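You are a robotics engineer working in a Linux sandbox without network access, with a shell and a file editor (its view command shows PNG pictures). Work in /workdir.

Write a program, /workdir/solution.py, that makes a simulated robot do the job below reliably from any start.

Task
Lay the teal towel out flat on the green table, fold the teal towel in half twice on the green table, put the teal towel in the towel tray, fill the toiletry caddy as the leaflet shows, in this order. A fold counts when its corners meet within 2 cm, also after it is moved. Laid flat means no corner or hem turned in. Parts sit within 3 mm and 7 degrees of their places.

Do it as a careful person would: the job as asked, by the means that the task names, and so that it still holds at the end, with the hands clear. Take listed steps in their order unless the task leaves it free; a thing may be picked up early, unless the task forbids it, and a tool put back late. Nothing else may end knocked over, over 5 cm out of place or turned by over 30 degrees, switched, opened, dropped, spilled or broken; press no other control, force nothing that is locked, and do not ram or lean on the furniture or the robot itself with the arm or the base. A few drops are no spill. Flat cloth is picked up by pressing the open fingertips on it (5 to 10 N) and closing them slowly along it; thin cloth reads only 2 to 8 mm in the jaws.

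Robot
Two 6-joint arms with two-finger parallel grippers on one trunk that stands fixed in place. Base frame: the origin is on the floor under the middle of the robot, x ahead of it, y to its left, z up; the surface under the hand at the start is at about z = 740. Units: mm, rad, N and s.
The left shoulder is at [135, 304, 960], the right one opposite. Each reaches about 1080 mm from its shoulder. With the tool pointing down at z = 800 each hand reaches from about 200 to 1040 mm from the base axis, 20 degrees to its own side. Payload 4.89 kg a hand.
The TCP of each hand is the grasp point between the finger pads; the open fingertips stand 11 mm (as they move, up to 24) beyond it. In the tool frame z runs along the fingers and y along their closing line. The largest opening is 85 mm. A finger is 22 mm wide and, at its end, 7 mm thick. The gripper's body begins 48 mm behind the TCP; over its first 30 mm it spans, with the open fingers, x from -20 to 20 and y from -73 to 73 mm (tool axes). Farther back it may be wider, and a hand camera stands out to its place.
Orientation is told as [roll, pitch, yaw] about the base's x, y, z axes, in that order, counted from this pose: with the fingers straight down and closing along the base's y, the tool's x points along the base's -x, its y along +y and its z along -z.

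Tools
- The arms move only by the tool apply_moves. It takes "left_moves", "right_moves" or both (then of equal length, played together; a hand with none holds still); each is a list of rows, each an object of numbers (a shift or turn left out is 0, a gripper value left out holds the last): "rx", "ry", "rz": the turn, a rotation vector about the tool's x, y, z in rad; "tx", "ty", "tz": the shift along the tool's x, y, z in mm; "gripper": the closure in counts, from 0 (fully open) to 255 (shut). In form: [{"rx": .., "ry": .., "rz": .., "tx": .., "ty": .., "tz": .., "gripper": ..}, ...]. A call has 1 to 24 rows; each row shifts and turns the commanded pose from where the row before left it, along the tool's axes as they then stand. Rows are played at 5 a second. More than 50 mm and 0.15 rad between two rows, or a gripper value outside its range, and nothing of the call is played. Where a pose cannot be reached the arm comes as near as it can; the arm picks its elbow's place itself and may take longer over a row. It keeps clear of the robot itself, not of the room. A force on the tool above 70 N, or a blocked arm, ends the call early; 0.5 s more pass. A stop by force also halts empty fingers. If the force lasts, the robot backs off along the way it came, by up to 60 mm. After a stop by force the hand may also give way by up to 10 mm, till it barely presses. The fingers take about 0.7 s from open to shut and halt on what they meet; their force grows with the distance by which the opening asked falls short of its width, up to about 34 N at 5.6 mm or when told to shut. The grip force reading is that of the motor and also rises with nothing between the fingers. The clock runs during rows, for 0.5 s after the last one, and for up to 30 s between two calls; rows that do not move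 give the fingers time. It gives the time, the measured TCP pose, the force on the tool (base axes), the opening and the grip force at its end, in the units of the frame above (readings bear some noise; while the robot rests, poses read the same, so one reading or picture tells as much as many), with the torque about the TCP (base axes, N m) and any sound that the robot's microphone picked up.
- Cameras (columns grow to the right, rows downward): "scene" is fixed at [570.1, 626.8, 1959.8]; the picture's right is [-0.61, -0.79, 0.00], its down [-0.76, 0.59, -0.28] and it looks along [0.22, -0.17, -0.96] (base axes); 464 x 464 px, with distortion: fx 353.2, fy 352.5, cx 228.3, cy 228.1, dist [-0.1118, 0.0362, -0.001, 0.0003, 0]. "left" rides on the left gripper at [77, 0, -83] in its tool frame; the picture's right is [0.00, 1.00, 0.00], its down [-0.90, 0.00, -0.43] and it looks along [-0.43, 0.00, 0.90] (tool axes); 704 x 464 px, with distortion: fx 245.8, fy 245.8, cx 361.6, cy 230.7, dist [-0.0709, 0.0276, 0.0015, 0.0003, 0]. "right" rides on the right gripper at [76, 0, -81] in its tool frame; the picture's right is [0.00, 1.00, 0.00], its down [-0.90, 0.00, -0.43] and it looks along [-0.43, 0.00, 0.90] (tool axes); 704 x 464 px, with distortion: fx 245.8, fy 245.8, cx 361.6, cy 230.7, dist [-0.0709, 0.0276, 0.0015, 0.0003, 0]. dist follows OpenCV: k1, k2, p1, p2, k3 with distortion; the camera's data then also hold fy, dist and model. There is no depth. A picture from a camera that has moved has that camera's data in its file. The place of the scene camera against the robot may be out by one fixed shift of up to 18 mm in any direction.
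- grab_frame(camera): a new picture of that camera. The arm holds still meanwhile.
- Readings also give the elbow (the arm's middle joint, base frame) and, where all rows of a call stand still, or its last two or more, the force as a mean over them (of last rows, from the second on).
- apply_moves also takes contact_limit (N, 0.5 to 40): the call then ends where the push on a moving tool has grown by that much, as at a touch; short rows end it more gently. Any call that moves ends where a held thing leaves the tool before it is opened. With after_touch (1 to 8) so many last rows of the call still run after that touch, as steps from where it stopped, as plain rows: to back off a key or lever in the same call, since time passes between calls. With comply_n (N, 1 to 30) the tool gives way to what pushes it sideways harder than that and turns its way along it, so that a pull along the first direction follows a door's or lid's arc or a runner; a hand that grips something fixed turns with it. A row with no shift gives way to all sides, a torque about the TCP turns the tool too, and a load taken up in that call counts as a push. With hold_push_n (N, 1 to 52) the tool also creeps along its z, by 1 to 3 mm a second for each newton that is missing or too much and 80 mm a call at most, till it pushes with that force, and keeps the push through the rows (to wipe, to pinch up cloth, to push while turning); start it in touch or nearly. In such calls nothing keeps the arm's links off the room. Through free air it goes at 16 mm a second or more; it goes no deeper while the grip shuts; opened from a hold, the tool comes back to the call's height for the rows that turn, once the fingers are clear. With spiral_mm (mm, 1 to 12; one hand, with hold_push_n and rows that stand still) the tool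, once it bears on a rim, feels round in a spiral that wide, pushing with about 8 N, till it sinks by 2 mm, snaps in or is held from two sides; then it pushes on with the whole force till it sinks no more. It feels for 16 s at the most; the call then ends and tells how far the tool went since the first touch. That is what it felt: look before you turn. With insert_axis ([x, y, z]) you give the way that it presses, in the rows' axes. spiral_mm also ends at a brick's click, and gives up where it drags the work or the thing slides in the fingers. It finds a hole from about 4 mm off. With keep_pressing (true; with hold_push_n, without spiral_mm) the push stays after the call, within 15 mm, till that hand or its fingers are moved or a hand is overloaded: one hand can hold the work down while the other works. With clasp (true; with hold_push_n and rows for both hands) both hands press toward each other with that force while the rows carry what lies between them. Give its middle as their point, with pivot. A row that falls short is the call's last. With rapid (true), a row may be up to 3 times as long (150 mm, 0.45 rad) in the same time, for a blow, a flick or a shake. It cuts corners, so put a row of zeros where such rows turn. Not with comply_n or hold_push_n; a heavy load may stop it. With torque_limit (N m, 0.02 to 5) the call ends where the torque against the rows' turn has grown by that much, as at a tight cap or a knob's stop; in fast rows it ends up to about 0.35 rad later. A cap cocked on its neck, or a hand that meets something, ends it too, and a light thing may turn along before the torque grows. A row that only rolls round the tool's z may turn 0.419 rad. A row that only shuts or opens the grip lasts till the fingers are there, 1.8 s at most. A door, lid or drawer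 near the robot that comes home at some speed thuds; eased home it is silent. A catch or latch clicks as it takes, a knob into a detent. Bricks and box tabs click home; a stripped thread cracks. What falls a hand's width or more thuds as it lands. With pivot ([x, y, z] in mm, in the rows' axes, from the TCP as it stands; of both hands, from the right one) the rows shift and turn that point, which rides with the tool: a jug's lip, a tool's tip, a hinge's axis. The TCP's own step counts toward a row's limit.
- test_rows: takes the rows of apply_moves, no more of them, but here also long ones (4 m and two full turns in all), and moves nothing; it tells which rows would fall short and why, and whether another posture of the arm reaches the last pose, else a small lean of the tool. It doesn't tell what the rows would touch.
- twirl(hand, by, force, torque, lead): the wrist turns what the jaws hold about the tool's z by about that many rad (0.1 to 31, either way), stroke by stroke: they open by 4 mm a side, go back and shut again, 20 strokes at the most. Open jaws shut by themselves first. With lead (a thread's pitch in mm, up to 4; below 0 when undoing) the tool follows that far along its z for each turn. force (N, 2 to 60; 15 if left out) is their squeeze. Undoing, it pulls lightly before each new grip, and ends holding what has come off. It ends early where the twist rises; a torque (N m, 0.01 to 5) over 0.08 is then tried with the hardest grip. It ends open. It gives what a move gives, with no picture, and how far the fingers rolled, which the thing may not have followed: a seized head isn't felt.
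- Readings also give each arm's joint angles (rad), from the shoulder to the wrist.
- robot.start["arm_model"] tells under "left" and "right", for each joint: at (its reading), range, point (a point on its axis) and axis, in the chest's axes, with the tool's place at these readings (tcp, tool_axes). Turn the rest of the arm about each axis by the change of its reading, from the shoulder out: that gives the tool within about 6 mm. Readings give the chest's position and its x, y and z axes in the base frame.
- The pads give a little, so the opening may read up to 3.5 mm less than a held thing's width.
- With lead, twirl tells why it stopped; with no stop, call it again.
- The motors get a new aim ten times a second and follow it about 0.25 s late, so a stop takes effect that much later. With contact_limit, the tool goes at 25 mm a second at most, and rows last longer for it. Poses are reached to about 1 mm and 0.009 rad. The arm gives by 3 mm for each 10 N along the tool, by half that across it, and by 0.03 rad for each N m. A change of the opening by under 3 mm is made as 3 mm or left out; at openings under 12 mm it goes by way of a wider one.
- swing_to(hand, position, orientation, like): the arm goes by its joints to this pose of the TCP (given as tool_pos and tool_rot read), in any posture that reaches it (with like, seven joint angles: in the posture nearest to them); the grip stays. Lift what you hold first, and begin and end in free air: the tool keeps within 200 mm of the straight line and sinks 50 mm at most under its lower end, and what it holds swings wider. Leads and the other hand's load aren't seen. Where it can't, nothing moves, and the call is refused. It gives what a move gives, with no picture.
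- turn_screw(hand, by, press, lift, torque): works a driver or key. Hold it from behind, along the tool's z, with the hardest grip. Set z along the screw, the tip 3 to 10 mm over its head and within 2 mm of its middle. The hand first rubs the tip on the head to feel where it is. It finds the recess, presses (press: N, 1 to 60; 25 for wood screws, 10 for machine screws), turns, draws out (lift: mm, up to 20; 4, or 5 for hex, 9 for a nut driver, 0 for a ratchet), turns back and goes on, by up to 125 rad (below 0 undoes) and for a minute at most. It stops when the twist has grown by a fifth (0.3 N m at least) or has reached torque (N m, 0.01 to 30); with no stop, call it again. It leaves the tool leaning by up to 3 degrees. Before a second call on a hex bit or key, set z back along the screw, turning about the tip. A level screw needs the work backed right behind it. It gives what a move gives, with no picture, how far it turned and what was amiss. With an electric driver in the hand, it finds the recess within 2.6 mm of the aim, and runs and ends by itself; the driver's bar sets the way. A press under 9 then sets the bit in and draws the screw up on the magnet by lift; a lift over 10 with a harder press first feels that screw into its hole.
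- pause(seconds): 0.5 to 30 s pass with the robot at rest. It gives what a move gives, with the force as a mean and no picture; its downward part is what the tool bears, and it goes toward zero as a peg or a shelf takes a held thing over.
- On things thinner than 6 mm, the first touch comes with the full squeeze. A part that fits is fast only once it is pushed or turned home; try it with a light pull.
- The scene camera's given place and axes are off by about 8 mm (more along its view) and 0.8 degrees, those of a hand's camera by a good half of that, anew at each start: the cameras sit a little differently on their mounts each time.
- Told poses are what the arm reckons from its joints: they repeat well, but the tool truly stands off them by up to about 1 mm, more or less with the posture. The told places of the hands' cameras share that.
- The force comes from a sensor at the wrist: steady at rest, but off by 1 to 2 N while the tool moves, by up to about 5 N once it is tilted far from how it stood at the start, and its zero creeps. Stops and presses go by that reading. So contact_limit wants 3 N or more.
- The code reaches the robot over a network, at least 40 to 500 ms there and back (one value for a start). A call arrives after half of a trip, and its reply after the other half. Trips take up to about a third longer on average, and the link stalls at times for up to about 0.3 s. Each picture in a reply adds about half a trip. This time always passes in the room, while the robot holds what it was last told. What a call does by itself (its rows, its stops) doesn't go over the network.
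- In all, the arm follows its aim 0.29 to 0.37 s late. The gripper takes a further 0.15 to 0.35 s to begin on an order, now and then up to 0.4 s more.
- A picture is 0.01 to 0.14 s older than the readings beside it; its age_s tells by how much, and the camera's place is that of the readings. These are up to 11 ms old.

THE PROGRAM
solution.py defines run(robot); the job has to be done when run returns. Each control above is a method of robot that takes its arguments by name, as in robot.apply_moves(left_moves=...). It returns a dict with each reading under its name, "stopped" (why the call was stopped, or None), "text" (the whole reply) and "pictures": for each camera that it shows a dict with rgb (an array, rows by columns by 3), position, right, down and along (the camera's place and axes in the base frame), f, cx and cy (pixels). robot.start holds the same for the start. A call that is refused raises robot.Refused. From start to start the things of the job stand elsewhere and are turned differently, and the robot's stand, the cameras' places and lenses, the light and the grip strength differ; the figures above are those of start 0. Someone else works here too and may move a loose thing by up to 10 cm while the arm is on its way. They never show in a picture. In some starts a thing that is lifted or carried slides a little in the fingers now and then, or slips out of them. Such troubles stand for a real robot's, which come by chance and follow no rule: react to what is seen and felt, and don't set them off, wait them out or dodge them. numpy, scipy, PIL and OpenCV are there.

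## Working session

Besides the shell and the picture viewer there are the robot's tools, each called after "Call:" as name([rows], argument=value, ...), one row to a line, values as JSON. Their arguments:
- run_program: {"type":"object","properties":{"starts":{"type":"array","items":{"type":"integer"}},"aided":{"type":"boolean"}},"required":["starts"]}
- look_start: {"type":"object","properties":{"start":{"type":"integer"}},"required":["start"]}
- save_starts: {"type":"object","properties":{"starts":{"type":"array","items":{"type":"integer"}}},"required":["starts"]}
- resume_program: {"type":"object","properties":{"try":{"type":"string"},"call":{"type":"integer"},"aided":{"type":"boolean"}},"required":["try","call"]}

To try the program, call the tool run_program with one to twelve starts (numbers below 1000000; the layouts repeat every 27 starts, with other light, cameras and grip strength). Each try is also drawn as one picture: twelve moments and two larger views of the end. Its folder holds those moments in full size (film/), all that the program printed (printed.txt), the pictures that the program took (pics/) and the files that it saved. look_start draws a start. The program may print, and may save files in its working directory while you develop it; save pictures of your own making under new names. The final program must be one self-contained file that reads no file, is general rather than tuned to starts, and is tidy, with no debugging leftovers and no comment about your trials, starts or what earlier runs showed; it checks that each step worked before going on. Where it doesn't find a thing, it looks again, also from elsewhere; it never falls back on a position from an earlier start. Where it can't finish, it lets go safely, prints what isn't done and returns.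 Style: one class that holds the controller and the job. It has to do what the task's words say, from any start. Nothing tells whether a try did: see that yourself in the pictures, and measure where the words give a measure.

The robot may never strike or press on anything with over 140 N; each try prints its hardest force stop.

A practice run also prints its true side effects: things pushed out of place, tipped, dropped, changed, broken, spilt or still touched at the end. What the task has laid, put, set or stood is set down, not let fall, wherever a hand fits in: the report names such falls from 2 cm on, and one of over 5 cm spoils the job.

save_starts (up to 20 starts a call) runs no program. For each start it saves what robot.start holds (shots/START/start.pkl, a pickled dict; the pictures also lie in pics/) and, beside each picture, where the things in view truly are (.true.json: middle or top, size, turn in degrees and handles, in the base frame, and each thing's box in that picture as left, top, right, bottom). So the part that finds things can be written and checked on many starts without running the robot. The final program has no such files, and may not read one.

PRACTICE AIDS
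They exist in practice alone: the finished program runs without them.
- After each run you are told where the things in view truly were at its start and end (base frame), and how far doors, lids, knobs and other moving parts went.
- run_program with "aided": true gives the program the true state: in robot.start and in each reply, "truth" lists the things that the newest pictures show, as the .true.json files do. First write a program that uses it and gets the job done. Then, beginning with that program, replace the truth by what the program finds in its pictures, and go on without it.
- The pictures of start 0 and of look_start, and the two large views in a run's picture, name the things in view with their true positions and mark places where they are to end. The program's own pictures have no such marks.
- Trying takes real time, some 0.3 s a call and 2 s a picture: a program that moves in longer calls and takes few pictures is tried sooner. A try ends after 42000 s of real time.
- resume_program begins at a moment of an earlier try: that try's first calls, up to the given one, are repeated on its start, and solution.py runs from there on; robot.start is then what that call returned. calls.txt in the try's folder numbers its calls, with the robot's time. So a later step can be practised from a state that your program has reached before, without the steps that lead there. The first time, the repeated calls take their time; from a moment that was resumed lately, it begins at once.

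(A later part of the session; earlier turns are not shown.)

```bash
cd /workdir; cat src/20_see.py
```

```text
    # ------------------------------------------------------------ looking

    def world(self, uv, height=0.0):
        """Base-frame points from table coordinates and a height over the table."""
        return raised(self.origin + turned(np.multiply(uv, (1, -1)), self.heading), self.table_z + np.asarray(height))

    def on_table(self, points):
        return turned(np.asarray(points)[..., :2] - self.origin, -self.heading) * (1, -1)

    def look(self, camera='left', load=None):
        picture = self.robot.grab_frame(camera=camera)['pictures'][camera]
        told = picture['position'], np.array([picture['right'], picture['down'], picture['along']])
        view = remounted(dict(picture, told=told), self.mount[camera])
        view['hidden'] = self.gripper_mask(camera, view, load)
        rgb = cv2.GaussianBlur(picture['rgb'].astype(np.float32), (0, 0), .7)
        tint = np.log(rgb + 6) @ np.float32([[1, 0, 0], [-1, -1, 1], [0, 1, 0]])
        tint -= self.table_tint(camera, view, tint)
        view['label'] = np.argmin([norm((tint - np.float32(colour)) * np.float32([1, 1, .22])) for colour in PALETTE.values()], 0)
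        tint[view['hidden']] = rgb[view['hidden']] = np.nan
        view['tint'] = tint
        view['contrast'] = rgb @ np.float32([[1, .3, 1, 0], [0, .3, -1, -1], [-.5, .3, 0, 1]])
        return view

    def table_tint(self, camera, view, tint):
        """The commonest greenish tint at the table's height, from the camera's widest view so far."""
        seen = sample(view, tint, raised(grid((900, 200), 1100, 30), self.table_z)).reshape(-1, 3)
        seen = seen[(seen[:, 0] + seen[:, 1] < -.07) & (np.abs(seen[:, 0] - seen[:, 1]) < .4) & (seen[:, 2] > 4.6)]
        alike = norm(seen[:, None, :2] - seen[:, :2]) < .035
        if len(seen) and alike.sum(1).max() > self.tints[camera][0]:
            self.tints[camera] = alike.sum(1).max(), np.median(seen[alike[alike.sum(1).argmax()]], 0)
        return self.tints[camera][1]

    def gripper_mask(self, camera, view, load):
        """The pixels of a hand's camera that its own fingers and palm hide, and a part that it holds."""
        mask = np.zeros(view['rgb'].shape[:2], np.uint8)
        if camera in HANDS:
            position, axes = self.pose(camera)
            margin = 2 if self.mount[camera].any() else 8
            inner, tip = self.opening(camera) / 2, fingertip(self.opening(camera))
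            finger = np.array([(inner - margin, tip + margin), (inner + 10 + margin, tip + margin),
                               (inner - margin, tip - 45), (inner + 40 + margin, tip - 46), (85, -62), (25, -62)])
            bodies = [[(x, y, z) for y, z in profile for x in (-12 - margin, 14 + margin)]
                      for profile in (finger, finger * (-1, 1), [(-45, -46), (45, -46), (-45, -62), (45, -62)])]
            if load:
                rim = outline([norm(load.foot or load.top) + 6])[0]
                bodies.append(np.vstack([raised(rim, tip - load.hold + depth) for depth in (-4, load.height + 4)]))
            for body in bodies:
                pixels = project(view, position + body @ axes.T)
                cv2.fillConvexPoly(mask, cv2.convexHull(pixels[pixels[:, 0] > -5e3].astype(np.int32)), 1)
        return mask > 0

    def look_at(self, target, span, turn, lean=0.0, hand='left'):
        """A picture from a hand a span away from a target; turn is the wrist's, lean is away from the camera."""
        yaw = azimuth(hand, target) + (.2 if hand == 'left' else -.2) + turn
        axes = attitude(yaw, -lean * unit(yaw + PI * (abs(turn) < 2)))
        position = target - axes @ (np.array([-.2, 0, .98]) * span + (77, 0, -83))
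        self.move({hand: (position, axes)}, opening=85, rest=2)
        return self.look(hand)

    def find_table(self):
        """Set table coordinates from the scene camera."""
        for _ in range(3):
            for hand in HANDS:
                self.park(hand)
            view = self.look('scene')
            cells = grid((900, 200), 1100, 5)
            tint = sample(view, view['tint'], raised(cells, self.table_z))
            top = largest(ndimage.binary_opening((norm(tint[..., :2]) < .06) & (np.abs(tint[..., 2]) < .6), iterations=2))
            if not top.any():
                continue
            centre, sides, degrees = cv2.minAreaRect(cells[top].astype(np.float32))
            if min(sides) > 500:
                inward = math.radians(degrees + 90 * (sides[0] > sides[1]))
                inward += PI * (unit(inward) @ centre < 0)
                self.heading = wrap(inward + PI / 2)
                self.origin = centre - unit(inward) * min(sides) / 2
                return view
        raise RuntimeError('the table was not found')

    def table_patch(self, view, side):
        """The middle of the wooden thing that stands on one side of the table's near half (+1: toward u)."""
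        cells = grid((side * 330, 310), 300, 5)
        wooden = share([view], ('board', 'wood', 'dark wood', 'orange'), self.world(cells, 10)) > .5
        labels, count = ndimage.label(ndimage.binary_opening(ndimage.binary_closing(wooden, iterations=2), iterations=4))
        if not count:
            return np.array([side * 330.0, 210.0])
        return cells[labels == np.bincount(labels[labels > 0]).argmax()].mean(0)

    # ------------------------------------------------------------ the caddy's place, and the camera's

    def caddy_outline(self):
        """Edges of the caddy's top that are in the open, with normals that point onto the wood."""
        points, normals = outline(CADDY_SIZE, 48)
        edges = [(points, -normals)]
        for part in PARTS:
            if part.foot and part not in self.seated:
                points, normals = outline(np.add(part.foot, POCKET_PLAY))
                edges.append((points + part.place, normals))
        return tuple(np.vstack(column) for column in zip(*edges))

    def search_caddy(self, view):
        """The caddy's rough x, y, z, yaw in one view, wherever and however it stands."""
        top = self.table_z + BOARD_HEIGHT + CADDY_HEIGHT
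        cells = grid(view['position'][:2], 360, 2)
        slopes = np.gradient(sample(view, view['contrast'], raised(cells, top))[..., 0])[::-1]
        slopes = [cv2.GaussianBlur(np.nan_to_num(slope / (np.hypot(*slopes) + 4)), (0, 0), 1) for slope in slopes]
        points, normals = self.caddy_outline()
        best = -1, None
        for yaw in np.arange(-PI, PI, PI / 60):
            columns, rows = np.round(turned(points, yaw) / 2).astype(int).T + 60
            score = 0
            for slope, weights in zip(slopes, turned(normals, yaw).T):
                kernel = np.zeros((121, 121), np.float32)
                np.add.at(kernel, (rows, columns), weights / len(points))
                score = score + cv2.filter2D(slope, -1, kernel, borderType=cv2.BORDER_CONSTANT)
            if score.max() > best[0]:
                best = score.max(), np.r_[cells.reshape(-1, 2)[score.argmax()], top, yaw]
        return best[1]

    def calibrate(self, hand):
        """Look at the caddy from several sides, and fit its place together with the hand camera's mount error."""
        model = flat_model(*self.caddy_outline())
        for offset in ((0, 60), (0, 160), (-120, 60), (0, -40)):
            view = self.look_at(self.world(self.board + offset), 330, PI / 2, hand=hand)
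            caddy, agreement = fit_outline([view], model, self.search_caddy(view), (9, 9, 9, .1), (5, 3, 2), rising=True)
            if agreement < .5:
                continue
            views = [view] + [self.look_at(caddy[:3], 210, turn, lean, hand)
                              for turn, lean in ((2.5, 0), (.5, 0), (.5, .5), (-1.3, .5), (-1.7, 0))]
            fitted, agreement = fit_outline(views, model, np.r_[caddy, np.zeros(6)], (9, 9, 9, .1, 9, 9, 9, .02, .02, .02),
                                            (9, 9, 5, 3, 2, 1.5), rising=True, mount=True)
            if agreement > .6:
                self.caddy, self.mount[hand] = fitted[:4], fitted[4:]
                self.table_z = self.caddy[2] - CADDY_HEIGHT - BOARD_HEIGHT
                return
        raise RuntimeError('the caddy was not found')

    def track_caddy(self, views):
        """Update the caddy's place from views of it; False if it is not to be seen."""
        model = flat_model(*self.caddy_outline())
        for search in (False, True):
            guess = self.search_caddy(views[-1]) if search else self.caddy.copy()
            guess[2] = self.table_z + BOARD_HEIGHT + CADDY_HEIGHT
            fitted, agreement = fit_outline(views, model, guess, (5, 5, .005, .05), (3, 2, 1.2), rising=True)
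            if agreement > .4:
                self.caddy = fitted
                return True
        return False
```

```bash
cd /workdir; sed -n 1,330p src/30_towel.py
```

```text
    # ------------------------------------------------------------ seeing the towel

    def overview(self, centre, span=420, spread=70):
        """Two pictures from above a point of the table, their long side across the table."""
        views = []
        for side in (-1, 1):
            target = self.world(centre + np.array([side * spread, 0]))
            turn = wrap(self.heading - azimuth('left', target) - .2)
            if posture('left', *self.pose('left'))[2] < turn - PI / 2 and turn > .4:
                turn -= PI
            views.append(self.look_at(target, span, turn))
        return views

    def find_edge(self):
        """Set the table's near edge exactly, from the left hand's camera."""
        for centre in ((0, 130), (0, 60), (0, 220)):
            views = self.overview(np.array(centre), 330)
            top = largest(ndimage.binary_opening(share(views, ('table', 'teal'), self.world(MAP)) > .5, iterations=2))
            edge = MAP[top.argmax(0), np.arange(MAP.shape[1])]
            edge = edge[(np.abs(edge[:, 0]) < 200) & (np.abs(edge[:, 1]) < 80)]
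            if len(edge) > 150:
                du, dv, u, v = cv2.fitLine(edge.astype(np.float32), cv2.DIST_HUBER, 0, .01, .01).ravel()
                self.origin, self.heading = self.world((0, v - u * dv / du - .7))[:2], self.heading - math.atan(dv / du)
                return
        raise RuntimeError("the table's edge was not found")

    def see_towel(self, centre, span, layers):
        """The towel's shape; also notes what else takes up room on the table."""
        self.withdraw()
        for offset in ((0, 0), (0, -60), (260, 0), (-160, 0)):
            views = self.overview(np.add(centre, offset), span)
            bare, teal = (share(views, colours, self.world(MAP, layers * LAYER - 2)) for colours in (('table', 'grey'), ('teal',)))
            other = share(views, set(PALETTE) - {'table', 'grey', 'teal'}, self.world(MAP))
            taken = ndimage.binary_opening(((self.clearance < 0) & (bare < .4)) | (other > .6), iterations=2) & (MAP[..., 1] > 8)
            self.clearance = MAP_PITCH * (ndimage.distance_transform_edt(~taken) - ndimage.distance_transform_edt(taken))
            shape = trace(teal > .55)
            if shape:
                return shape
        raise RuntimeError('the towel was not found')

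    def corner_near(self, views, point, within, layers=1):
        """The towel's corner that lies next to a point."""
        shape = trace(share(views, ['teal'], self.world(MAP, layers * LAYER - 2)) > .55)
        corners = [corner for corner in (shape.corners if shape else []) if norm(corner.point - point) < within]
        if not corners:
            raise RuntimeError('a corner of the towel is not where it should be')
        return min(corners, key=lambda corner: corner.flaw + norm(corner.point - point) / 6), shape

    @staticmethod
    def rectangle(shape):
        """The shape's corners nearest to those of the box around it: near and far toward -u, near and far toward u."""
        box = cv2.boxPoints(cv2.minAreaRect(shape.line.astype(np.float32)))
        box = [box[(box @ way).argmax()] for way in ((-1, -1), (-1, 1), (1, -1), (1, 1))]
        return [min(shape.corners + [Corner(point, None, 99)], key=lambda corner: norm(corner.point - point) + 40 * (corner.flaw == 99))
                for point in box]

    def is_flat(self, shape):
        a, b, c, d = corners = self.rectangle(shape)
        sides = np.array([norm(one.point - other.point) for one, other in ((a, c), (b, d), (a, b), (c, d))])
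        return (max(corner.flaw for corner in corners) < 13 and shape.area > .965 * TOWEL_WIDTH * TOWEL_LENGTH
                and np.abs(sides - np.repeat([TOWEL_WIDTH, TOWEL_LENGTH], 2)).max() < 14
                and shape.line[:, 1].min() > 2 and self.room(shape.line).min() > -6)

    @staticmethod
    def is_folded(shape, folds, slack):
        """Whether the outline is a full rectangle of the size after so many folds; a layer that is out of place enlarges it."""
        sides = np.sort(cv2.minAreaRect(shape.line.astype(np.float32))[1])
        excess = sides - FOLDED_SIZES[folds]
        return excess.max() < slack and excess.min() > -8 - slack and shape.area > (.9 - slack / 150) * sides.prod()

    def look_from(self, lens, target, first):
        """A picture from a low place, given as u, v and height, with the fingers above the camera."""
        sight = np.subtract(target, lens)
        toward = self.heading - np.clip(bearing(sight), .8, 2.3)
        axes = attitude(toward, (1.35 + .65 * math.atan2(sight[2], norm(sight[:2]))) * unit(toward))
        position = self.world(lens[:2], lens[2]) - axes @ (77, 0, -83)
        position += next((rise for rise in range(0, 110, 5) if self.fits((position + rise * UP, axes))), 110) * UP
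        self.move(*[{'left': (position + 110 * UP, axes)}] * first, {'left': (position, axes)}, step=30, opening=85, rest=2)
        return self.look()

    def loose_corners(self, shape):
        """The visible corners of the twice folded towel, from the lowest up: where hems end in most views from the side."""
        corner = self.rectangle(shape)[2].point
        lenses = [np.r_[corner - max(80, (corner[1] + 35) / math.sin(way)) * unit(way), 9] for way in np.linspace(.52, 2.62, 7)]
        lenses += [np.r_[corner - 100 * unit(way), 40] for way in (2.9, 2.1, 1.3)]
        views = [self.look_from(lens, np.r_[corner, 9], index in (0, 7)) for index, lens in enumerate(lenses)]
        self.rise(190)
        cells = np.mgrid[-34:26, -14:40, 1:34].reshape(3, -1).T + np.r_[corner, 0]
        votes, shown = map(np.array, zip(*(hem_ends(view, self.world(cells[:, :2], cells[:, 2])) for view in views)))
        found = []
        while len(found) < 4 and votes.mean(0).max() > .64:
            best = votes.mean(0).argmax()
            votes[(norm((shown - shown[:, best, None]) / (3, 2.2)) < 1) | (norm(cells - cells[best]) < 4.6)] = 0
            found.append(cells[best])
        return np.array(sorted(found, key=lambda cell: cell[2]))

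    def corner_gap(self, shape):
        """The widest gap between the loose corners, as they lie and as they will lie once the towel has been carried.

        A corner that lies too far under the others is not to be seen.
        """
        corners = self.loose_corners(shape)
        if len(corners) < 4:
            return math.inf
        now, later = (norm(points - points[:, None]).max() for points in (corners[:, :2], corners[:, :2] + LAYER_CREEP))
        return max(now - 1, later)

    # ------------------------------------------------------------ room on the table

    def room(self, points):
        """The distance from points of the table to the nearest thing on it other than the towel."""
        cells = np.round((points - MAP[0, 0]) / MAP_PITCH).astype(int).clip(0, np.subtract(MAP.shape[1::-1], 1))
        return self.clearance[cells[..., 1], cells[..., 0]]

    def fits(self, pose, margin=8):
        """Whether a hand at this pose keeps clear of the things on the table; the leaflet at the back is tall."""
        hull = pose[0] + HAND_HULL @ pose[1].T
        points = self.on_table(hull)
        exposed = (hull[:, 2] < self.table_z + TRAY_HEIGHT + margin) | (points[:, 1] > 490)
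        return (self.room(points[exposed]).min(initial=999) > margin
                and all(self.gap_to_others(None, point[None, :2], point[2] - margin) > margin for point in hull))

    def choose_spot(self, size, nearest, farthest, merit, turns=np.linspace(-.12, .12, 9)):
        """Where to draw a cloth of some size onto the table, by free room and by merit(at).

        The spot is its near corner toward -u and its turn; at(x, y) gives a point of the cloth for all spots.
        """
        u, v, turn = (axis.ravel() for axis in np.meshgrid(np.arange(-260, -60, 3.0), np.arange(nearest, farthest, 6.0), turns))
        corners = np.c_[u, v + size[0] * np.maximum(-turn, 0)]

        def at(x, y):
            return corners + x * unit(turn) + y * unit(turn + PI / 2)

        rim = [at(x, y) for x in (0, size[0]) for y in np.arange(size[1], -farthest, -12)]
        rim += [at(x, size[1]) for x in np.arange(0, size[0], 20)]
        room = self.room(np.array(rim)).min(0)
        best = (np.minimum(room, 24) + 6 * np.minimum(room - 7, 0) + merit(at) - 50 * np.abs(turn)).argmax()
        return np.r_[corners[best], turn[best]]

    def strain(self, hand, points, easy):
        """How far points of the table lie beyond a distance from an arm's base."""
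        return np.maximum(distance(hand, self.world(points)) - easy, 0)

    def flat_spot(self):
        return self.choose_spot((TOWEL_WIDTH, TOWEL_LENGTH + 8), 28, 50, lambda at: (
            at(0, 0)[:, 1] / 30 - (self.strain('right', at(INSET, 0), 990) / 20) ** 2 - (np.maximum(at(INSET, 0)[:, 1] - 46, 0) / 8) ** 2
            - (self.strain('left', at(TOWEL_WIDTH - INSET, 385), 1020) / 20) ** 2))

    def ease_of_side_grip(self, grips):
        """How well the right hand can pinch at these points of the table, by room for it and by its reach."""
        tall = np.array([self.on_table(pose) for pose, _ in self.last_seen.values() if pose[2] > self.table_z + 45] + [(0, 1e4)])
        gap = outside(tall - grips[:, None] + (32, 0), (110, 70)).min(1) - 15
        return 2 * np.minimum(gap, 14) + 2 * np.minimum(self.room(grips), 44) - self.strain('right', grips, 975) ** 2 / 40

    def fold_spot(self):
        """Where to make the first fold, so that the right hand can take its side edge for the second."""
        return self.choose_spot((TOWEL_WIDTH + 6, 240), 14, 15, lambda at: (
            self.ease_of_side_grip(at(16, 172) - at(0, 0) * (0, 1) - (0, OVERHANG)) - at(0, 0)[:, 1] / 6))

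    def lane_edge(self, depth):
        """The least u at which cloth can be laid on the table, from its near edge to some depth."""
        return self.choose_spot((210, depth), 30, 31, lambda at: -at(0, 0)[:, 0] / 5, [0])[0]

    # ------------------------------------------------------------ handling cloth

    def tip(self, hand):
        """A hand's fingertips as u, v and height over the table."""
        position, axes = self.pose(hand)
        tip = position + TIP * axes[:, 2]
        return np.r_[self.on_table(tip), tip[2] - self.table_z]

    def has_cloth(self, hand):
        return 1.2 < self.opening(hand) < 20

    def square(self, right, left, height, back=0.0, lean=.2):
        """Both hands at two points, closing across the table or turned back from that."""
        tip = self.world(left, height)
        for more in np.arange(0, .6, .02):
            pose = aim('left', tip, self.heading + PI + back + more, azimuth('left', tip))
            if -MAX_WRIST < posture('left', *pose)[2] < 1:
                break
        return {'right': outward('right', self.world(right, height), lean, back * .94), 'left': pose}

    def withdraw(self):
        """Take the empty right hand out of the way, at first straight back from the other arm."""
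        position, axes = self.pose('right')
        if self.tip('right')[0] > -550 and not self.has_cloth('right'):
            back = raised(position[:2] - 70 * unit(azimuth('right', position)), max(position[2], self.table_z + 185))
            self.move({'right': (back, axes)}, {'right': outward('right', self.world((-620, 330), 300), .5)}, rest=0)

    def carry(self, *stations, **options):
        arrived = self.move(*stations, **options)
        if not all(map(self.has_cloth, stations[0])) or 'left the tool' in (self.reading['stopped'] or ''):
            raise RuntimeError('the towel slipped from the fingers')
        if not arrived:
            raise RuntimeError('an arm was held up')

    def span(self):
        return norm(self.tip('left') - self.tip('right'))

    def tauten(self, hand, station):
        """Draw one hand toward its pose in a station till the cloth between the hands is taut; gives their distance."""
        self.move({hand: station[hand]}, step=5, contact_limit=3.5)
        return self.span()

    def pinch(self, poses, opening=35, corner=None, heap=22, creep=0.0, forces=(7,)):
        """Pinch up cloth at poses, given by hand, whose fingertips are on the table, if a corner is still there.

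        The forces are tried in turn; a light one takes only the top layer.
        """
        def lifted(height):
            return {hand: (position + (height + 11 * norm(axes[:2, 2])) * UP, axes) for hand, (position, axes) in poses.items()}

        if not self.move(lifted(130), opening=opening, rest=2):
            raise RuntimeError('an arm was held up')
        if corner is not None:
            self.corner_near([self.look()], corner, 9)
        closing = [{'gripper': round(count)} for count in (*np.linspace((85 - opening) * 3, 210, 5), 255)]
        for force in forces:
            self.move(lifted(heap + 8), step=30, opening=opening)
            for hand in poses:
                self.move({hand: lifted(-6)[hand]}, step=min(force + 1, 5), contact_limit=min(force + 1, 4), rest=0)
                if self.tip(hand)[2] > heap:
                    raise RuntimeError('the fingers met something other than the towel')
            if creep:
                self.shift(poses, raised(creep * unit(self.heading), 0), hold_push_n=force)
            self.play({hand: closing + [{}] * 3 for hand in poses}, hold_push_n=force)
            if all(map(self.has_cloth, poses)):
                return
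        raise RuntimeError('the fingers did not catch the towel')

    def let_go(self, hands, opening=45):
        self.set_fingers(hands, opening)
        self.shift(hands, 90 * UP, step=25, rest=0)

    def put_down(self):
        """Lay whatever cloth the hands hold along the free lane, and let go."""
        hands = [hand for hand in HANDS if self.has_cloth(hand)]
        if all(self.tip(hand)[2] < 62 for hand in hands):
            hands = []
        for hand in HANDS:
            if hand not in hands:
                self.set_fingers([hand], 45)
                self.shift([hand], max(150 - self.tip(hand)[2], 0) * UP, step=25, rest=0)
        if hands == ['right']:
            self.park('left')
        self.withdraw()
        if hands:
            width = min(self.span(), 200) * (len(hands) - 1)
            u = self.flat_spot()[0] + (TOWEL_WIDTH - width) / 2
            u -= self.strain('right', (u, 140), 1030) * ('right' in hands)
            start, height = self.tip(hands[0])[1], self.tip(hands[0])[2]
            path = [self.square((u, v), (u + width, v), z)
                    for v, z in ((start, max(height, 200)), (110, 550), (120, 490), (320, 280), (400, 30))]
            self.move(*({hand: station[hand] for hand in hands} for station in path), step=25)
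            self.let_go(hands)

    def end_grips(self, right, left, offset=0, height=0, lean=0.0):
        """The hands' poses for holding the two corners of the near end."""
        end = np.r_[right, bearing(left - right)]
        return self.square(*placed(end, [(INSET, 10), (norm(left - right) - INSET, 10)]) + (0, offset), height, -end[2], lean)

    def take_end(self, right, left):
        """Pinch up the two corners of the near end; gives the distance between the hands."""
        self.pinch(self.end_grips(right, left), corner=left)
        lean = norm(self.pose('right')[1][:2, 2])
        self.carry(self.end_grips(right, left, 25, 80, .2), self.end_grips(right, left, 10, 280, .2), step=35, rest=0)
        return norm(left - right) - 2 * INSET + 8 * lean

    def drape(self, spot, width):
        """Hang the towel beyond the near edge and start drawing it over that edge toward a spot.

        Without a width between the hands, it is found by drawing them apart. Gives held(y, height):
        the hands' poses that keep the towel straight, y counted from the spot.
        """
        def held(y, height):
            grips = placed(spot, [(TOWEL_WIDTH - INSET - width, y + lead), (TOWEL_WIDTH - INSET, y)])
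            return self.square(*grips, height, -spot[2])

        lead, edge = 0, -placed(spot, (TOWEL_WIDTH / 2, 0))[1]
        known, width = width, width or self.span()
        self.carry(held(edge - 85, 425), step=30, rest=2)
        if not known:
            width = 285
            width = self.tauten('right', held(edge - 85, 425)) - 6
        self.carry(*(held(edge + y, height) for y, height in ((-85, 300), (-45, 245), (15, 165), (215, 105))), step=30, rest=2)
        across = np.arange(TOWEL_WIDTH - 90, TOWEL_WIDTH + 60)
        points = placed(spot, np.stack(np.meshgrid(across, edge + np.arange(25, 45, 4)), -1))
        covered = share([self.look()], ['teal'], self.world(points, 10)).mean(0) > .5
        if covered.any():
            lead = np.clip(width * (across[covered].max() - TOWEL_WIDTH) / 200, -45, 45)
        return held

    # ------------------------------------------------------------ laying the towel flat

    def free_end(self, shape):
        """The right and the left corner of a short edge that faces the robot within reach, if there is one."""
        ends = []
        for right, left in itertools.permutations(shape.corners, 2):
            edge = left.point - right.point
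            if (shape.area > .6 * TOWEL_WIDTH * TOWEL_LENGTH and -25 < norm(edge) - TOWEL_WIDTH < 15 and edge[0] > .85 * norm(edge)
                    and max(left.flaw, right.flaw) < 14 and (left.inward + right.inward)[1] > 1 and min(left.point[1], right.point[1]) > 1
                    and not self.strain('right', right.point, 1050) and not self.strain('left', left.point, 960)
                    and all(self.fits(pose, 0) for pose in self.end_grips(right.point, left.point).values())):
                ends.append((left.flaw + right.flaw, len(ends), (right.point, left.point)))
        return min(ends)[2] if ends else None

    def spread(self, width=None):
        """Draw the towel that both hands hold by a short edge out over the table, and let go."""
        spot = self.flat_spot()
        if not width:
            spot[0] -= self.strain('right', placed(spot, (40, 386)), 1045)
        held = self.drape(spot, width)
        self.carry(held(340, 55), held(386, 12), step=25, rest=2)
        self.let_go(HANDS, 35)

    def first_grip(self, shape, skip):
        """A pose for pinching up a crumpled towel: inside a sharp corner if there is room, else well inside its rim."""
        rim = (shape.line + .45 * (shape.line.mean(0) - shape.line))[::20]
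        points = [corner.point + 44 * corner.inward for corner in sorted(shape.corners, key=lambda corner: corner.flaw) if corner.flaw < 12]
        points += sorted(rim, key=lambda point: -norm(point - rim.mean(0)))
        points = [point for point in points if point[1] > 30 and cv2.pointPolygonTest(np.float32(shape.line), point.tolist(), True) > 16]
        poses = []
        for point in points:
            rolls = [0] + [PI / 2, -PI / 2, PI] * (not self.strain('left', point, 915))
            options = (outward('left', self.world(point), 0, roll) for roll in rolls if not self.strain('left', point, 1050))
            poses += itertools.islice(filter(self.fits, options), 1)
        if poses:
            return poses[skip % len(poses)]
```

```bash
cd /workdir; sed -n 330,600p src/30_towel.py; cat src/35_job.py
```

```text
            return poses[skip % len(poses)]
        return outward('left', self.world(min(points or rim, key=lambda point: norm(point - (0, 200)))))

    def find_tail(self, centre):
        """The lowest tip of the towel that hangs near a point in the air, from two level pictures; None if it is not seen."""
        ahead = raised(unit(azimuth('right', centre)), 0)
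        aside = np.cross(UP, ahead)
        curtain = centre + grid(0, 200, 1.5) @ np.array([aside, UP])
        rays = []
        for side in (-80, 80):
            self.move({'right': outward('right', centre - 230 * ahead + side * aside - 60 * UP, 1.75, .35)}, opening=85, rest=5)
            view = self.look('right')
            rays.append([(view['position'], tip) for tip in lowest_tips(sample(view, view['tint'], curtain)[..., 0] < -.11, curtain)])
        crossings = [crossing(*pair) for pair in itertools.product(*rays)]
        return min(crossings, key=lambda found: found[0][2] + 5 * found[1] + .3 * norm((found[0] - centre)[:2]), default=[None])[0]

    def take_tail(self, hang):
        """Hang the towel from the left hand over a point and clamp its lowest tip, a corner, with the right.

        The fingers miss a tip that faces them broadside, so the towel is turned between tries.
        """
        height = 400
        for attempt in range(4):
            self.carry({'left': outward('left', self.world(hang, 850), 0, attempt % 2 * PI / 2)}, step=30, rest=4)
            tail = self.find_tail(self.world(hang, height))
            if tail is None or tail[2] < self.table_z + 330:
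                height = 900 - height
                continue
            position, axes = outward('right', tail + (2 + 4 * attempt) * UP, 1.85, .35)
            wanted = position + 22 * axes[:, 2]
            position = within_reach('right', wanted, axes)[0]
            self.shift(['left'], position - wanted, step=6, rest=3)
            self.move({'right': (position - 100 * axes[:, 2], axes)}, {'right': (position, axes)}, step=25)
            self.set_fingers(['right'], 0)
            if self.has_cloth('right'):
                return
            self.move({'right': (position - 140 * axes[:, 2] + 20 * UP, axes)}, opening=85, rest=0)
        raise RuntimeError("the towel's lowest corner was not caught")

    def open_out(self, shape, attempt):
        """Get hold of a diagonal and draw the two corners that hang below it onto the table; go on with one of them."""
        self.pinch({'left': self.first_grip(shape, attempt)}, 45, heap=55, forces=(2, 4, 8)[min(attempt, 2):])
        end = np.array([self.flat_spot()[0] + 35, 360, -.35])
        hang = np.array([end[0] + 100, 200])
        hang[0] -= self.strain('right', hang, 1030)
        start = self.tip('left')[:2]
        self.carry(*({'left': outward('left', self.world(*station))}
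                     for station in ((start, 130), ((start + hang) / 2, 480), (hang, 700))), step=35, rest=0)
        self.take_tail(hang)

        def held(back, height, width):
            return {'right': outward('right', self.world(placed(end, (0, -back)), height), .2),
                    'left': outward('left', self.world(placed(end, (width, -back)), height))}

        self.carry(held(250, 420, self.span() - 30), held(250, 380, self.span() - 30), step=25, rest=4)
        width = self.tauten('left', held(250, 380, 500)) - 12
        self.carry(*(held(back, height, width) for back, height in ((250, 370), (250, 290), (200, 230), (70, 115), (0, 55))), step=25)
        self.let_go(['left'])
        if width > 420:
            self.take_flap()
        else:
            self.let_go(['right'])

    def take_flap(self):
        """With the left hand, take the corner that shares a short edge with the right hand's; then spread the towel."""
        right = self.tip('right')[:2]
        shape = trace(share(self.overview(right + (95, -255), 300, 40), ['teal'], self.world(MAP, 3)) > .55)
        corners = [corner for corner in (shape.corners if shape else [])
                   if corner.flaw < 14 and 140 < norm(corner.point - right) < 295 and (right - corner.point)[1] > 100]
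        if not corners:
            return self.let_go(['right'])
        corner = min(corners, key=lambda corner: corner.point[0] + 5 * corner.flaw)
        turn = bearing(corner.inward) - PI / 4
        left = corner.point + turned((10, INSET), turn)
        grip = self.square(right, left, 0, PI / 2 - turn)['left']
        if not self.fits(grip, 3):
            raise RuntimeError('there is no room for taking the corner')
        self.pinch({'left': grip})
        width = min(self.span(), 225)

        def held(offset, height, back):
            return {'right': outward('right', self.world(right + offset, height), .3),
                    'left': self.square(right, right + offset + width * unit(-back), height, back)['left']}

        self.carry({'left': self.square(right, left, 70, PI / 2 - turn)['left'], 'right': self.pose('right')},
                   held((20, -10), 200, .42 * PI), held((25, -70), 380, .2 * PI), held((20, -220), 460, 0), step=30, rest=0)
        self.spread()

    # ------------------------------------------------------------ folding

    def lower_edge(self, expected, within, layers):
        """The corner toward u of the edge that lies on the table, and that edge's turn, as a spot."""
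        corner, shape = self.corner_near([self.look()], expected[:2], within, layers)
        offsets = turned(shape.line - corner.point, -expected[2])
        edge = shape.line[(offsets[:, 0] < -10) & (offsets[:, 0] > -200) & (np.abs(offsets[:, 1]) < 20)]
        if len(edge) < 10:
            raise RuntimeError("the towel's lower edge does not lie straight")
        return np.r_[corner.point, wrap(bearing(cv2.fitLine(np.float32(edge), cv2.DIST_WELSCH, 1, .01, .01).ravel()), PI)]

    def fold_across(self, end):
        """First fold: take the near corners, draw the towel over the table's edge and bring them back onto its far end.

        The upper layer is set a little toward u: it has the longer way round the second fold.
        """
        spot = self.fold_spot()
        width = self.take_end(*end)
        held = self.drape(spot, width)
        for more in (0, 35):
            self.carry(held(285 + more, 200), held(250 + more, 175), held(215 + more, 165), step=25, rest=2)
            edge = self.lower_edge(np.r_[placed(spot, (TOWEL_WIDTH, 0)), spot[2]], 60, 1)
            if edge[1] > 5:
                break
        askew = turned((self.tip('left') + self.tip('right'))[:2] / 2 - edge[:2], -edge[2])[0] + TOWEL_WIDTH / 2
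        x = .3 * askew - 5.5
        self.carry(*(self.square(*placed(edge, [(x - 4 - width, y - 3), (x, y)]), height, -edge[2])
                     for y, height in ((211, 159), (137, 149), (80, 106), (45, 64), (26, 24))), step=20, rest=2)
        self.let_go(HANDS)
        return placed(edge, (-TOWEL_WIDTH / 2, TOWEL_LENGTH / 4))

    def slide(self, point, offset, opening=70):
        """Press lightly on something low at a point of the table, and slide it by an offset."""
        tip = self.world(point)
        yaw = self.heading + PI / 2 + PI * (not self.can_turn_to(tip[:2], self.heading + PI / 2))
        self.go(*aim('left', tip + 110 * UP, yaw, 0), opening=opening, rest=0)
        self.go(*aim('left', tip + 38 * UP, yaw, 0), step=25)
        self.go(*aim('left', tip - 12 * UP, yaw, 0), step=4, contact_limit=3.5, rest=0)
        self.shift(['left'], self.world(offset) - self.world((0, 0)), step=12, hold_push_n=3, rest=2)
        self.shift(['left'], 90 * UP, step=25, rest=0)

    def sideways(self, point, height, degrees, lean, opening=0):
        """The left hand pointing along a direction of the table, one finger under the other, the lower one's tip at a point."""
        toward = self.heading - math.radians(degrees)
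        axes = attitude(toward + PI / 2, lean * unit(toward))
        return {'left': (self.world(point, height) - axes @ (0, -math.copysign(opening / 2, axes[2, 1]), fingertip(opening)), axes)}

    def clamp(self, point, degrees, lean, run):
        """Clamp cloth that overhangs the table. The lower finger comes from below and stays still, so as not to rub it."""
        start = point - run * unit(math.radians(degrees))
        under = [self.sideways(point - (0, short), height, degrees, lean, 85) for short, height in ((8, -32), (0, -16), (0, -3))]
        if not (self.move(self.sideways(start, 110, degrees, .9, 85), self.sideways(start, -32, degrees, 1.2, 85), opening=85)
                and self.move(*under, step=5, contact_limit=15)):
            self.shift(['left'], self.world((0, -30)) - self.world((0, 0)), step=10)
            raise RuntimeError('an arm was held up')
        for opening in (68, 48, 28, 0):
            self.move(self.sideways(point, 0, degrees, lean, max(opening, 8)), opening=opening)

    def take_side(self, shape):
        """Take the side edge of the once folded towel.

        A pinch would shift the loose corners against each other, so they are slid over the table's edge and clamped.
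        """
        near, far, other, _ = (corner.point for corner in self.rectangle(shape))
        hem = shape.line[np.abs(shape.line[:, 0] - near[0] - 25) < 20, 1].min()
        offsets = np.array([(u, -OVERHANG - hem) for u in range(-30, 60, 2)])
        offset = offsets[(self.ease_of_side_grip(far + offsets + (12, -33)) - np.abs(offsets[:, 0]) / 5).argmax()]
        self.slide((near + other) / 2 + (0, 65), offset)
        corner, shape = self.corner_near(self.overview(far + offset + (50, -110), 270, 30), far + offset, 30, 2)
        side = shape.line[(np.abs(shape.line[:, 0] - corner.point[0]) < 40) & (np.abs(shape.line[:, 1] - 20) < 15)].mean(0)
        spot = np.r_[corner.point, bearing(corner.point - side) - PI / 2]
        back = (spot[1] + 4) / math.cos(spot[2]) + 22 * math.tan(spot[2])
        if not 12 < far[1] - hem - back < 34:
            raise RuntimeError('the towel did not slide as far as it should')
        grip = placed(spot, (22, -back))
        degrees = next(degrees for degrees in range(85, 180)
                       if self.strain('left', grip - 266 * unit(math.radians(degrees)), NEAREST_WRIST))
        self.clamp(grip, degrees, 1.33, 34)
        pose = outward('right', self.world(placed(spot, (12, -33)), 6), .22, PI / 2 - .1)
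        self.pinch({'right': pose}, 40, creep=5 * (norm(pose[1][:2, 2]) > .25))
        if self.opening('left') < 4 or self.opening('right') < 5:
            raise RuntimeError('the fingers caught only one layer')

    def fold_along(self, shape):
        """Second fold: take the side edge, turn the towel in the air, draw it over the table's edge and fold it."""
        u = self.lane_edge(215) + 36
        u -= self.strain('right', (u + 30, 90), 1060)
        self.take_side(shape)
        right = self.tip('right')[:2]
        width = self.span() - 3

        def held(at, height, back=0.0, degrees=140, lean=.7, nearer=0, lower=0):
            left = at + turned((math.sqrt(width ** 2 - nearer ** 2 - lower ** 2), -nearer), -back)
            return {'right': self.square(at, left, height, back, .3)['right'], **self.sideways(left, height - lower, degrees, lean)}

        clear = right[0] + 75 - self.strain('right', right + (75, 0), 1045)
        self.carry(held(right + (30, 0), 70, PI / 2, 88, 1.15), step=20, rest=0)
        self.carry(held((clear, right[1]), 200, .45 * PI, 97, 1.0), held((clear, right[1] - 40), 305, .3 * PI, 120, .9),
                   held((u, -45), 310, 0, 150, .9, lower=20), step=30, rest=4)
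        self.carry(*(held((u, v), height, nearer=nearer, lower=20 - nearer)
                     for v, height, nearer in ((-45, 230, 0), (45, 215, 2), (115, 195, 5), (255, 120, 14), (200, 112, 12))),
                   held((u, 158), 110, 0, 148, .75, 10, 6), step=22, rest=2)
        spot = np.array([u + width + 20, 48, 0])
        for within, arc in ((60, [(110, 104, 148, .75, 8), (70, 79, 155, .8, 9), (46, 53, 162, .85, 10)]), (28, [(31.5, 32, 165, .85, 12)])):
            spot += (self.lower_edge(spot, within, 2) - spot) * (1, 1, .5)
            self.carry(*(held(placed(spot, (-18.5 - width, y)), height, -spot[2], degrees, lean, nearer)
                         for y, height, degrees, lean, nearer in arc), step=20, rest=2)
        self.set_fingers(['left'], 30)
        self.shift(['left'], -60 * self.pose('left')[1][:, 2] - 12 * UP, step=15, rest=0)
        self.let_go(HANDS)
        return placed(spot, (-TOWEL_LENGTH / 4, TOWEL_WIDTH / 4))

    # ------------------------------------------------------------ into the tray

    def find_tray(self):
        """The tray's middle and its turn, counted so that its short side runs about along u; None if it is not seen."""
        colours = set(PALETTE) - {'table', 'grey'}
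        for centre in ((300, 210), (380, 210), (300, 120), (300, 320)):
            views = self.overview(np.array(centre), 380)
            low, high = (share(views, colours, self.world(MAP, height)) > .5 for height in (0, TRAY_HEIGHT))
            patch = largest(ndimage.binary_opening(low & high & (MAP[..., 0] > 0) & (np.abs(MAP[..., 1] - 250) < 246), iterations=3))
            if patch.any():
                middle, sides, degrees = cv2.minAreaRect(MAP[patch].astype(np.float32))
                if norm(np.sort(sides) - TRAY_INSIDE - 12) < 20:
                    return np.r_[middle, wrap(math.radians(degrees + 90 * (sides[0] > sides[1])), PI)]
        return None

    def take_stack(self, shape, degrees):
        """Slide the folded towel's loose corners over the table's edge, clamp them from a direction and lift the towel."""
        corner = self.rectangle(shape)[2].point
        self.slide(corner + (-95, 65), (0, -39 - corner[1]))
        corner = self.corner_near(self.overview(corner * (1, 0) + (-40, 0), 240, 30), (corner[0], -36), 50, 2)[0].point
        if not -50 < corner[1] < -27:
            raise RuntimeError('the towel did not slide as far as it should')
        grip = np.array([corner[0] - 32, -2.5 + 11 * math.cos(math.radians(degrees))])
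        self.clamp(grip, degrees, 1.2, 55)
        self.carry(*(self.sideways(grip + ahead * unit(2.4), height, degrees, 1.2)
                     for ahead, height in ((5, 40), (25, 90), (65, 165), (80, 245))), step=20)

    def put_in_tray(self, shape):
        """Lay the folded towel into the tray, on a curve that draws first its long and then its short edge straight."""
        tray = self.find_tray()
        if tray is None:
            raise RuntimeError('the towel tray was not found')

        def held(x, y, height, lean=1.2, back=0, opening=0):
            point = placed(tray, (x - 97, y - 128) + (54 - back) * unit(math.radians(slant)))
            return self.sideways(point, height, math.degrees(tray[2]) + slant, lean, opening)

        for slant in range(58, 34, -2):
            if (posture('left', *held(56, 155, 200)['left'])[0] < MAX_STRETCH
                    or tray[2] + math.radians(slant) < self.heading - azimuth('left', self.world(tray[:2])) + .15):
                break
        self.take_stack(shape, 90 + slant)
        self.carry(held(12, 70, 235), held(12, 70, 228), step=30, rest=6)
        self.carry(*(held(*station) for station in (
            (33, 112, 228), (54, 155, 224), (56, 155, 195), (66, 130, 160), (76, 100, 130), (78, 66, 103),
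            (62, 35, 78), (32, 12, 58, 1.1), (0, 0, 44, 1.05))), step=49, rest=2)
        for release in ((40, 1.05, 0, 40), (26, .85, 8, 45), (16, .6, 18, 50), (18, .4, 40, 60), (26, .3, 52, 60), (110, .3, 58, 60)):
            self.move(held(0, 0, *release), opening=release[3], step=14)
        return tray[:2]

    # ------------------------------------------------------------ the towel's part of the job

    def lies_in_tray(self, shape):
        tray = self.find_tray()
        return tray is not None and outside(turned(shape.line - tray[:2], -tray[2]), TRAY_INSIDE).max() < 6

    def do_towel(self, rounds=40):
        """Look at the towel and take the step that its state calls for, till it lies folded in the tray.

        A poor fold is made anew; each time, the next one is judged a little less strictly.
        """
        folds, lays, mishaps, slack = 0, 0, 0, 6.0
        for _ in range(rounds):
            shape = self.see_towel(*self.towel_view)
            self.towel_view = WHOLE_LANE
            stowed = folds == 2 and shape.line[:, 0].max() > 200
            if folds and not self.is_folded(shape, folds, slack + 10 * stowed):
                shape = self.see_towel(shape.line.mean(0), 330, 2 * folds + stowed)
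                if not self.is_folded(shape, folds, slack + 10 * stowed):
                    folds, slack = 0, slack + 1
                    continue
            if folds == 2 and not stowed and self.corner_gap(shape) > 16 + slack / 4:
                folds, slack = 0, slack + 1
            if stowed and self.lies_in_tray(shape):
                return
            end = self.free_end(shape)
            if stowed or mishaps > 2:
                folds, end = 0, None
            try:
                if folds == 2:
                    self.towel_view = self.put_in_tray(shape), 300, 5
                elif folds == 1:
                    self.towel_view, folds = (self.fold_along(shape), 260, 4), 2
                elif end and self.is_flat(shape):
                    self.towel_view, folds, lays = (self.fold_across(end), 330, 2), 1, 0
                elif end and lays < 3:
                    lays += 1
                    self.spread(self.take_end(*end))
                else:
                    lays = 0
                    self.open_out(shape, mishaps)
                mishaps = 0
            except RuntimeError as mishap:
                print(f'Trying again: {mishap}.')
                mishaps += 1
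                self.put_down()
        raise RuntimeError('the towel does not lie folded in its tray')
```

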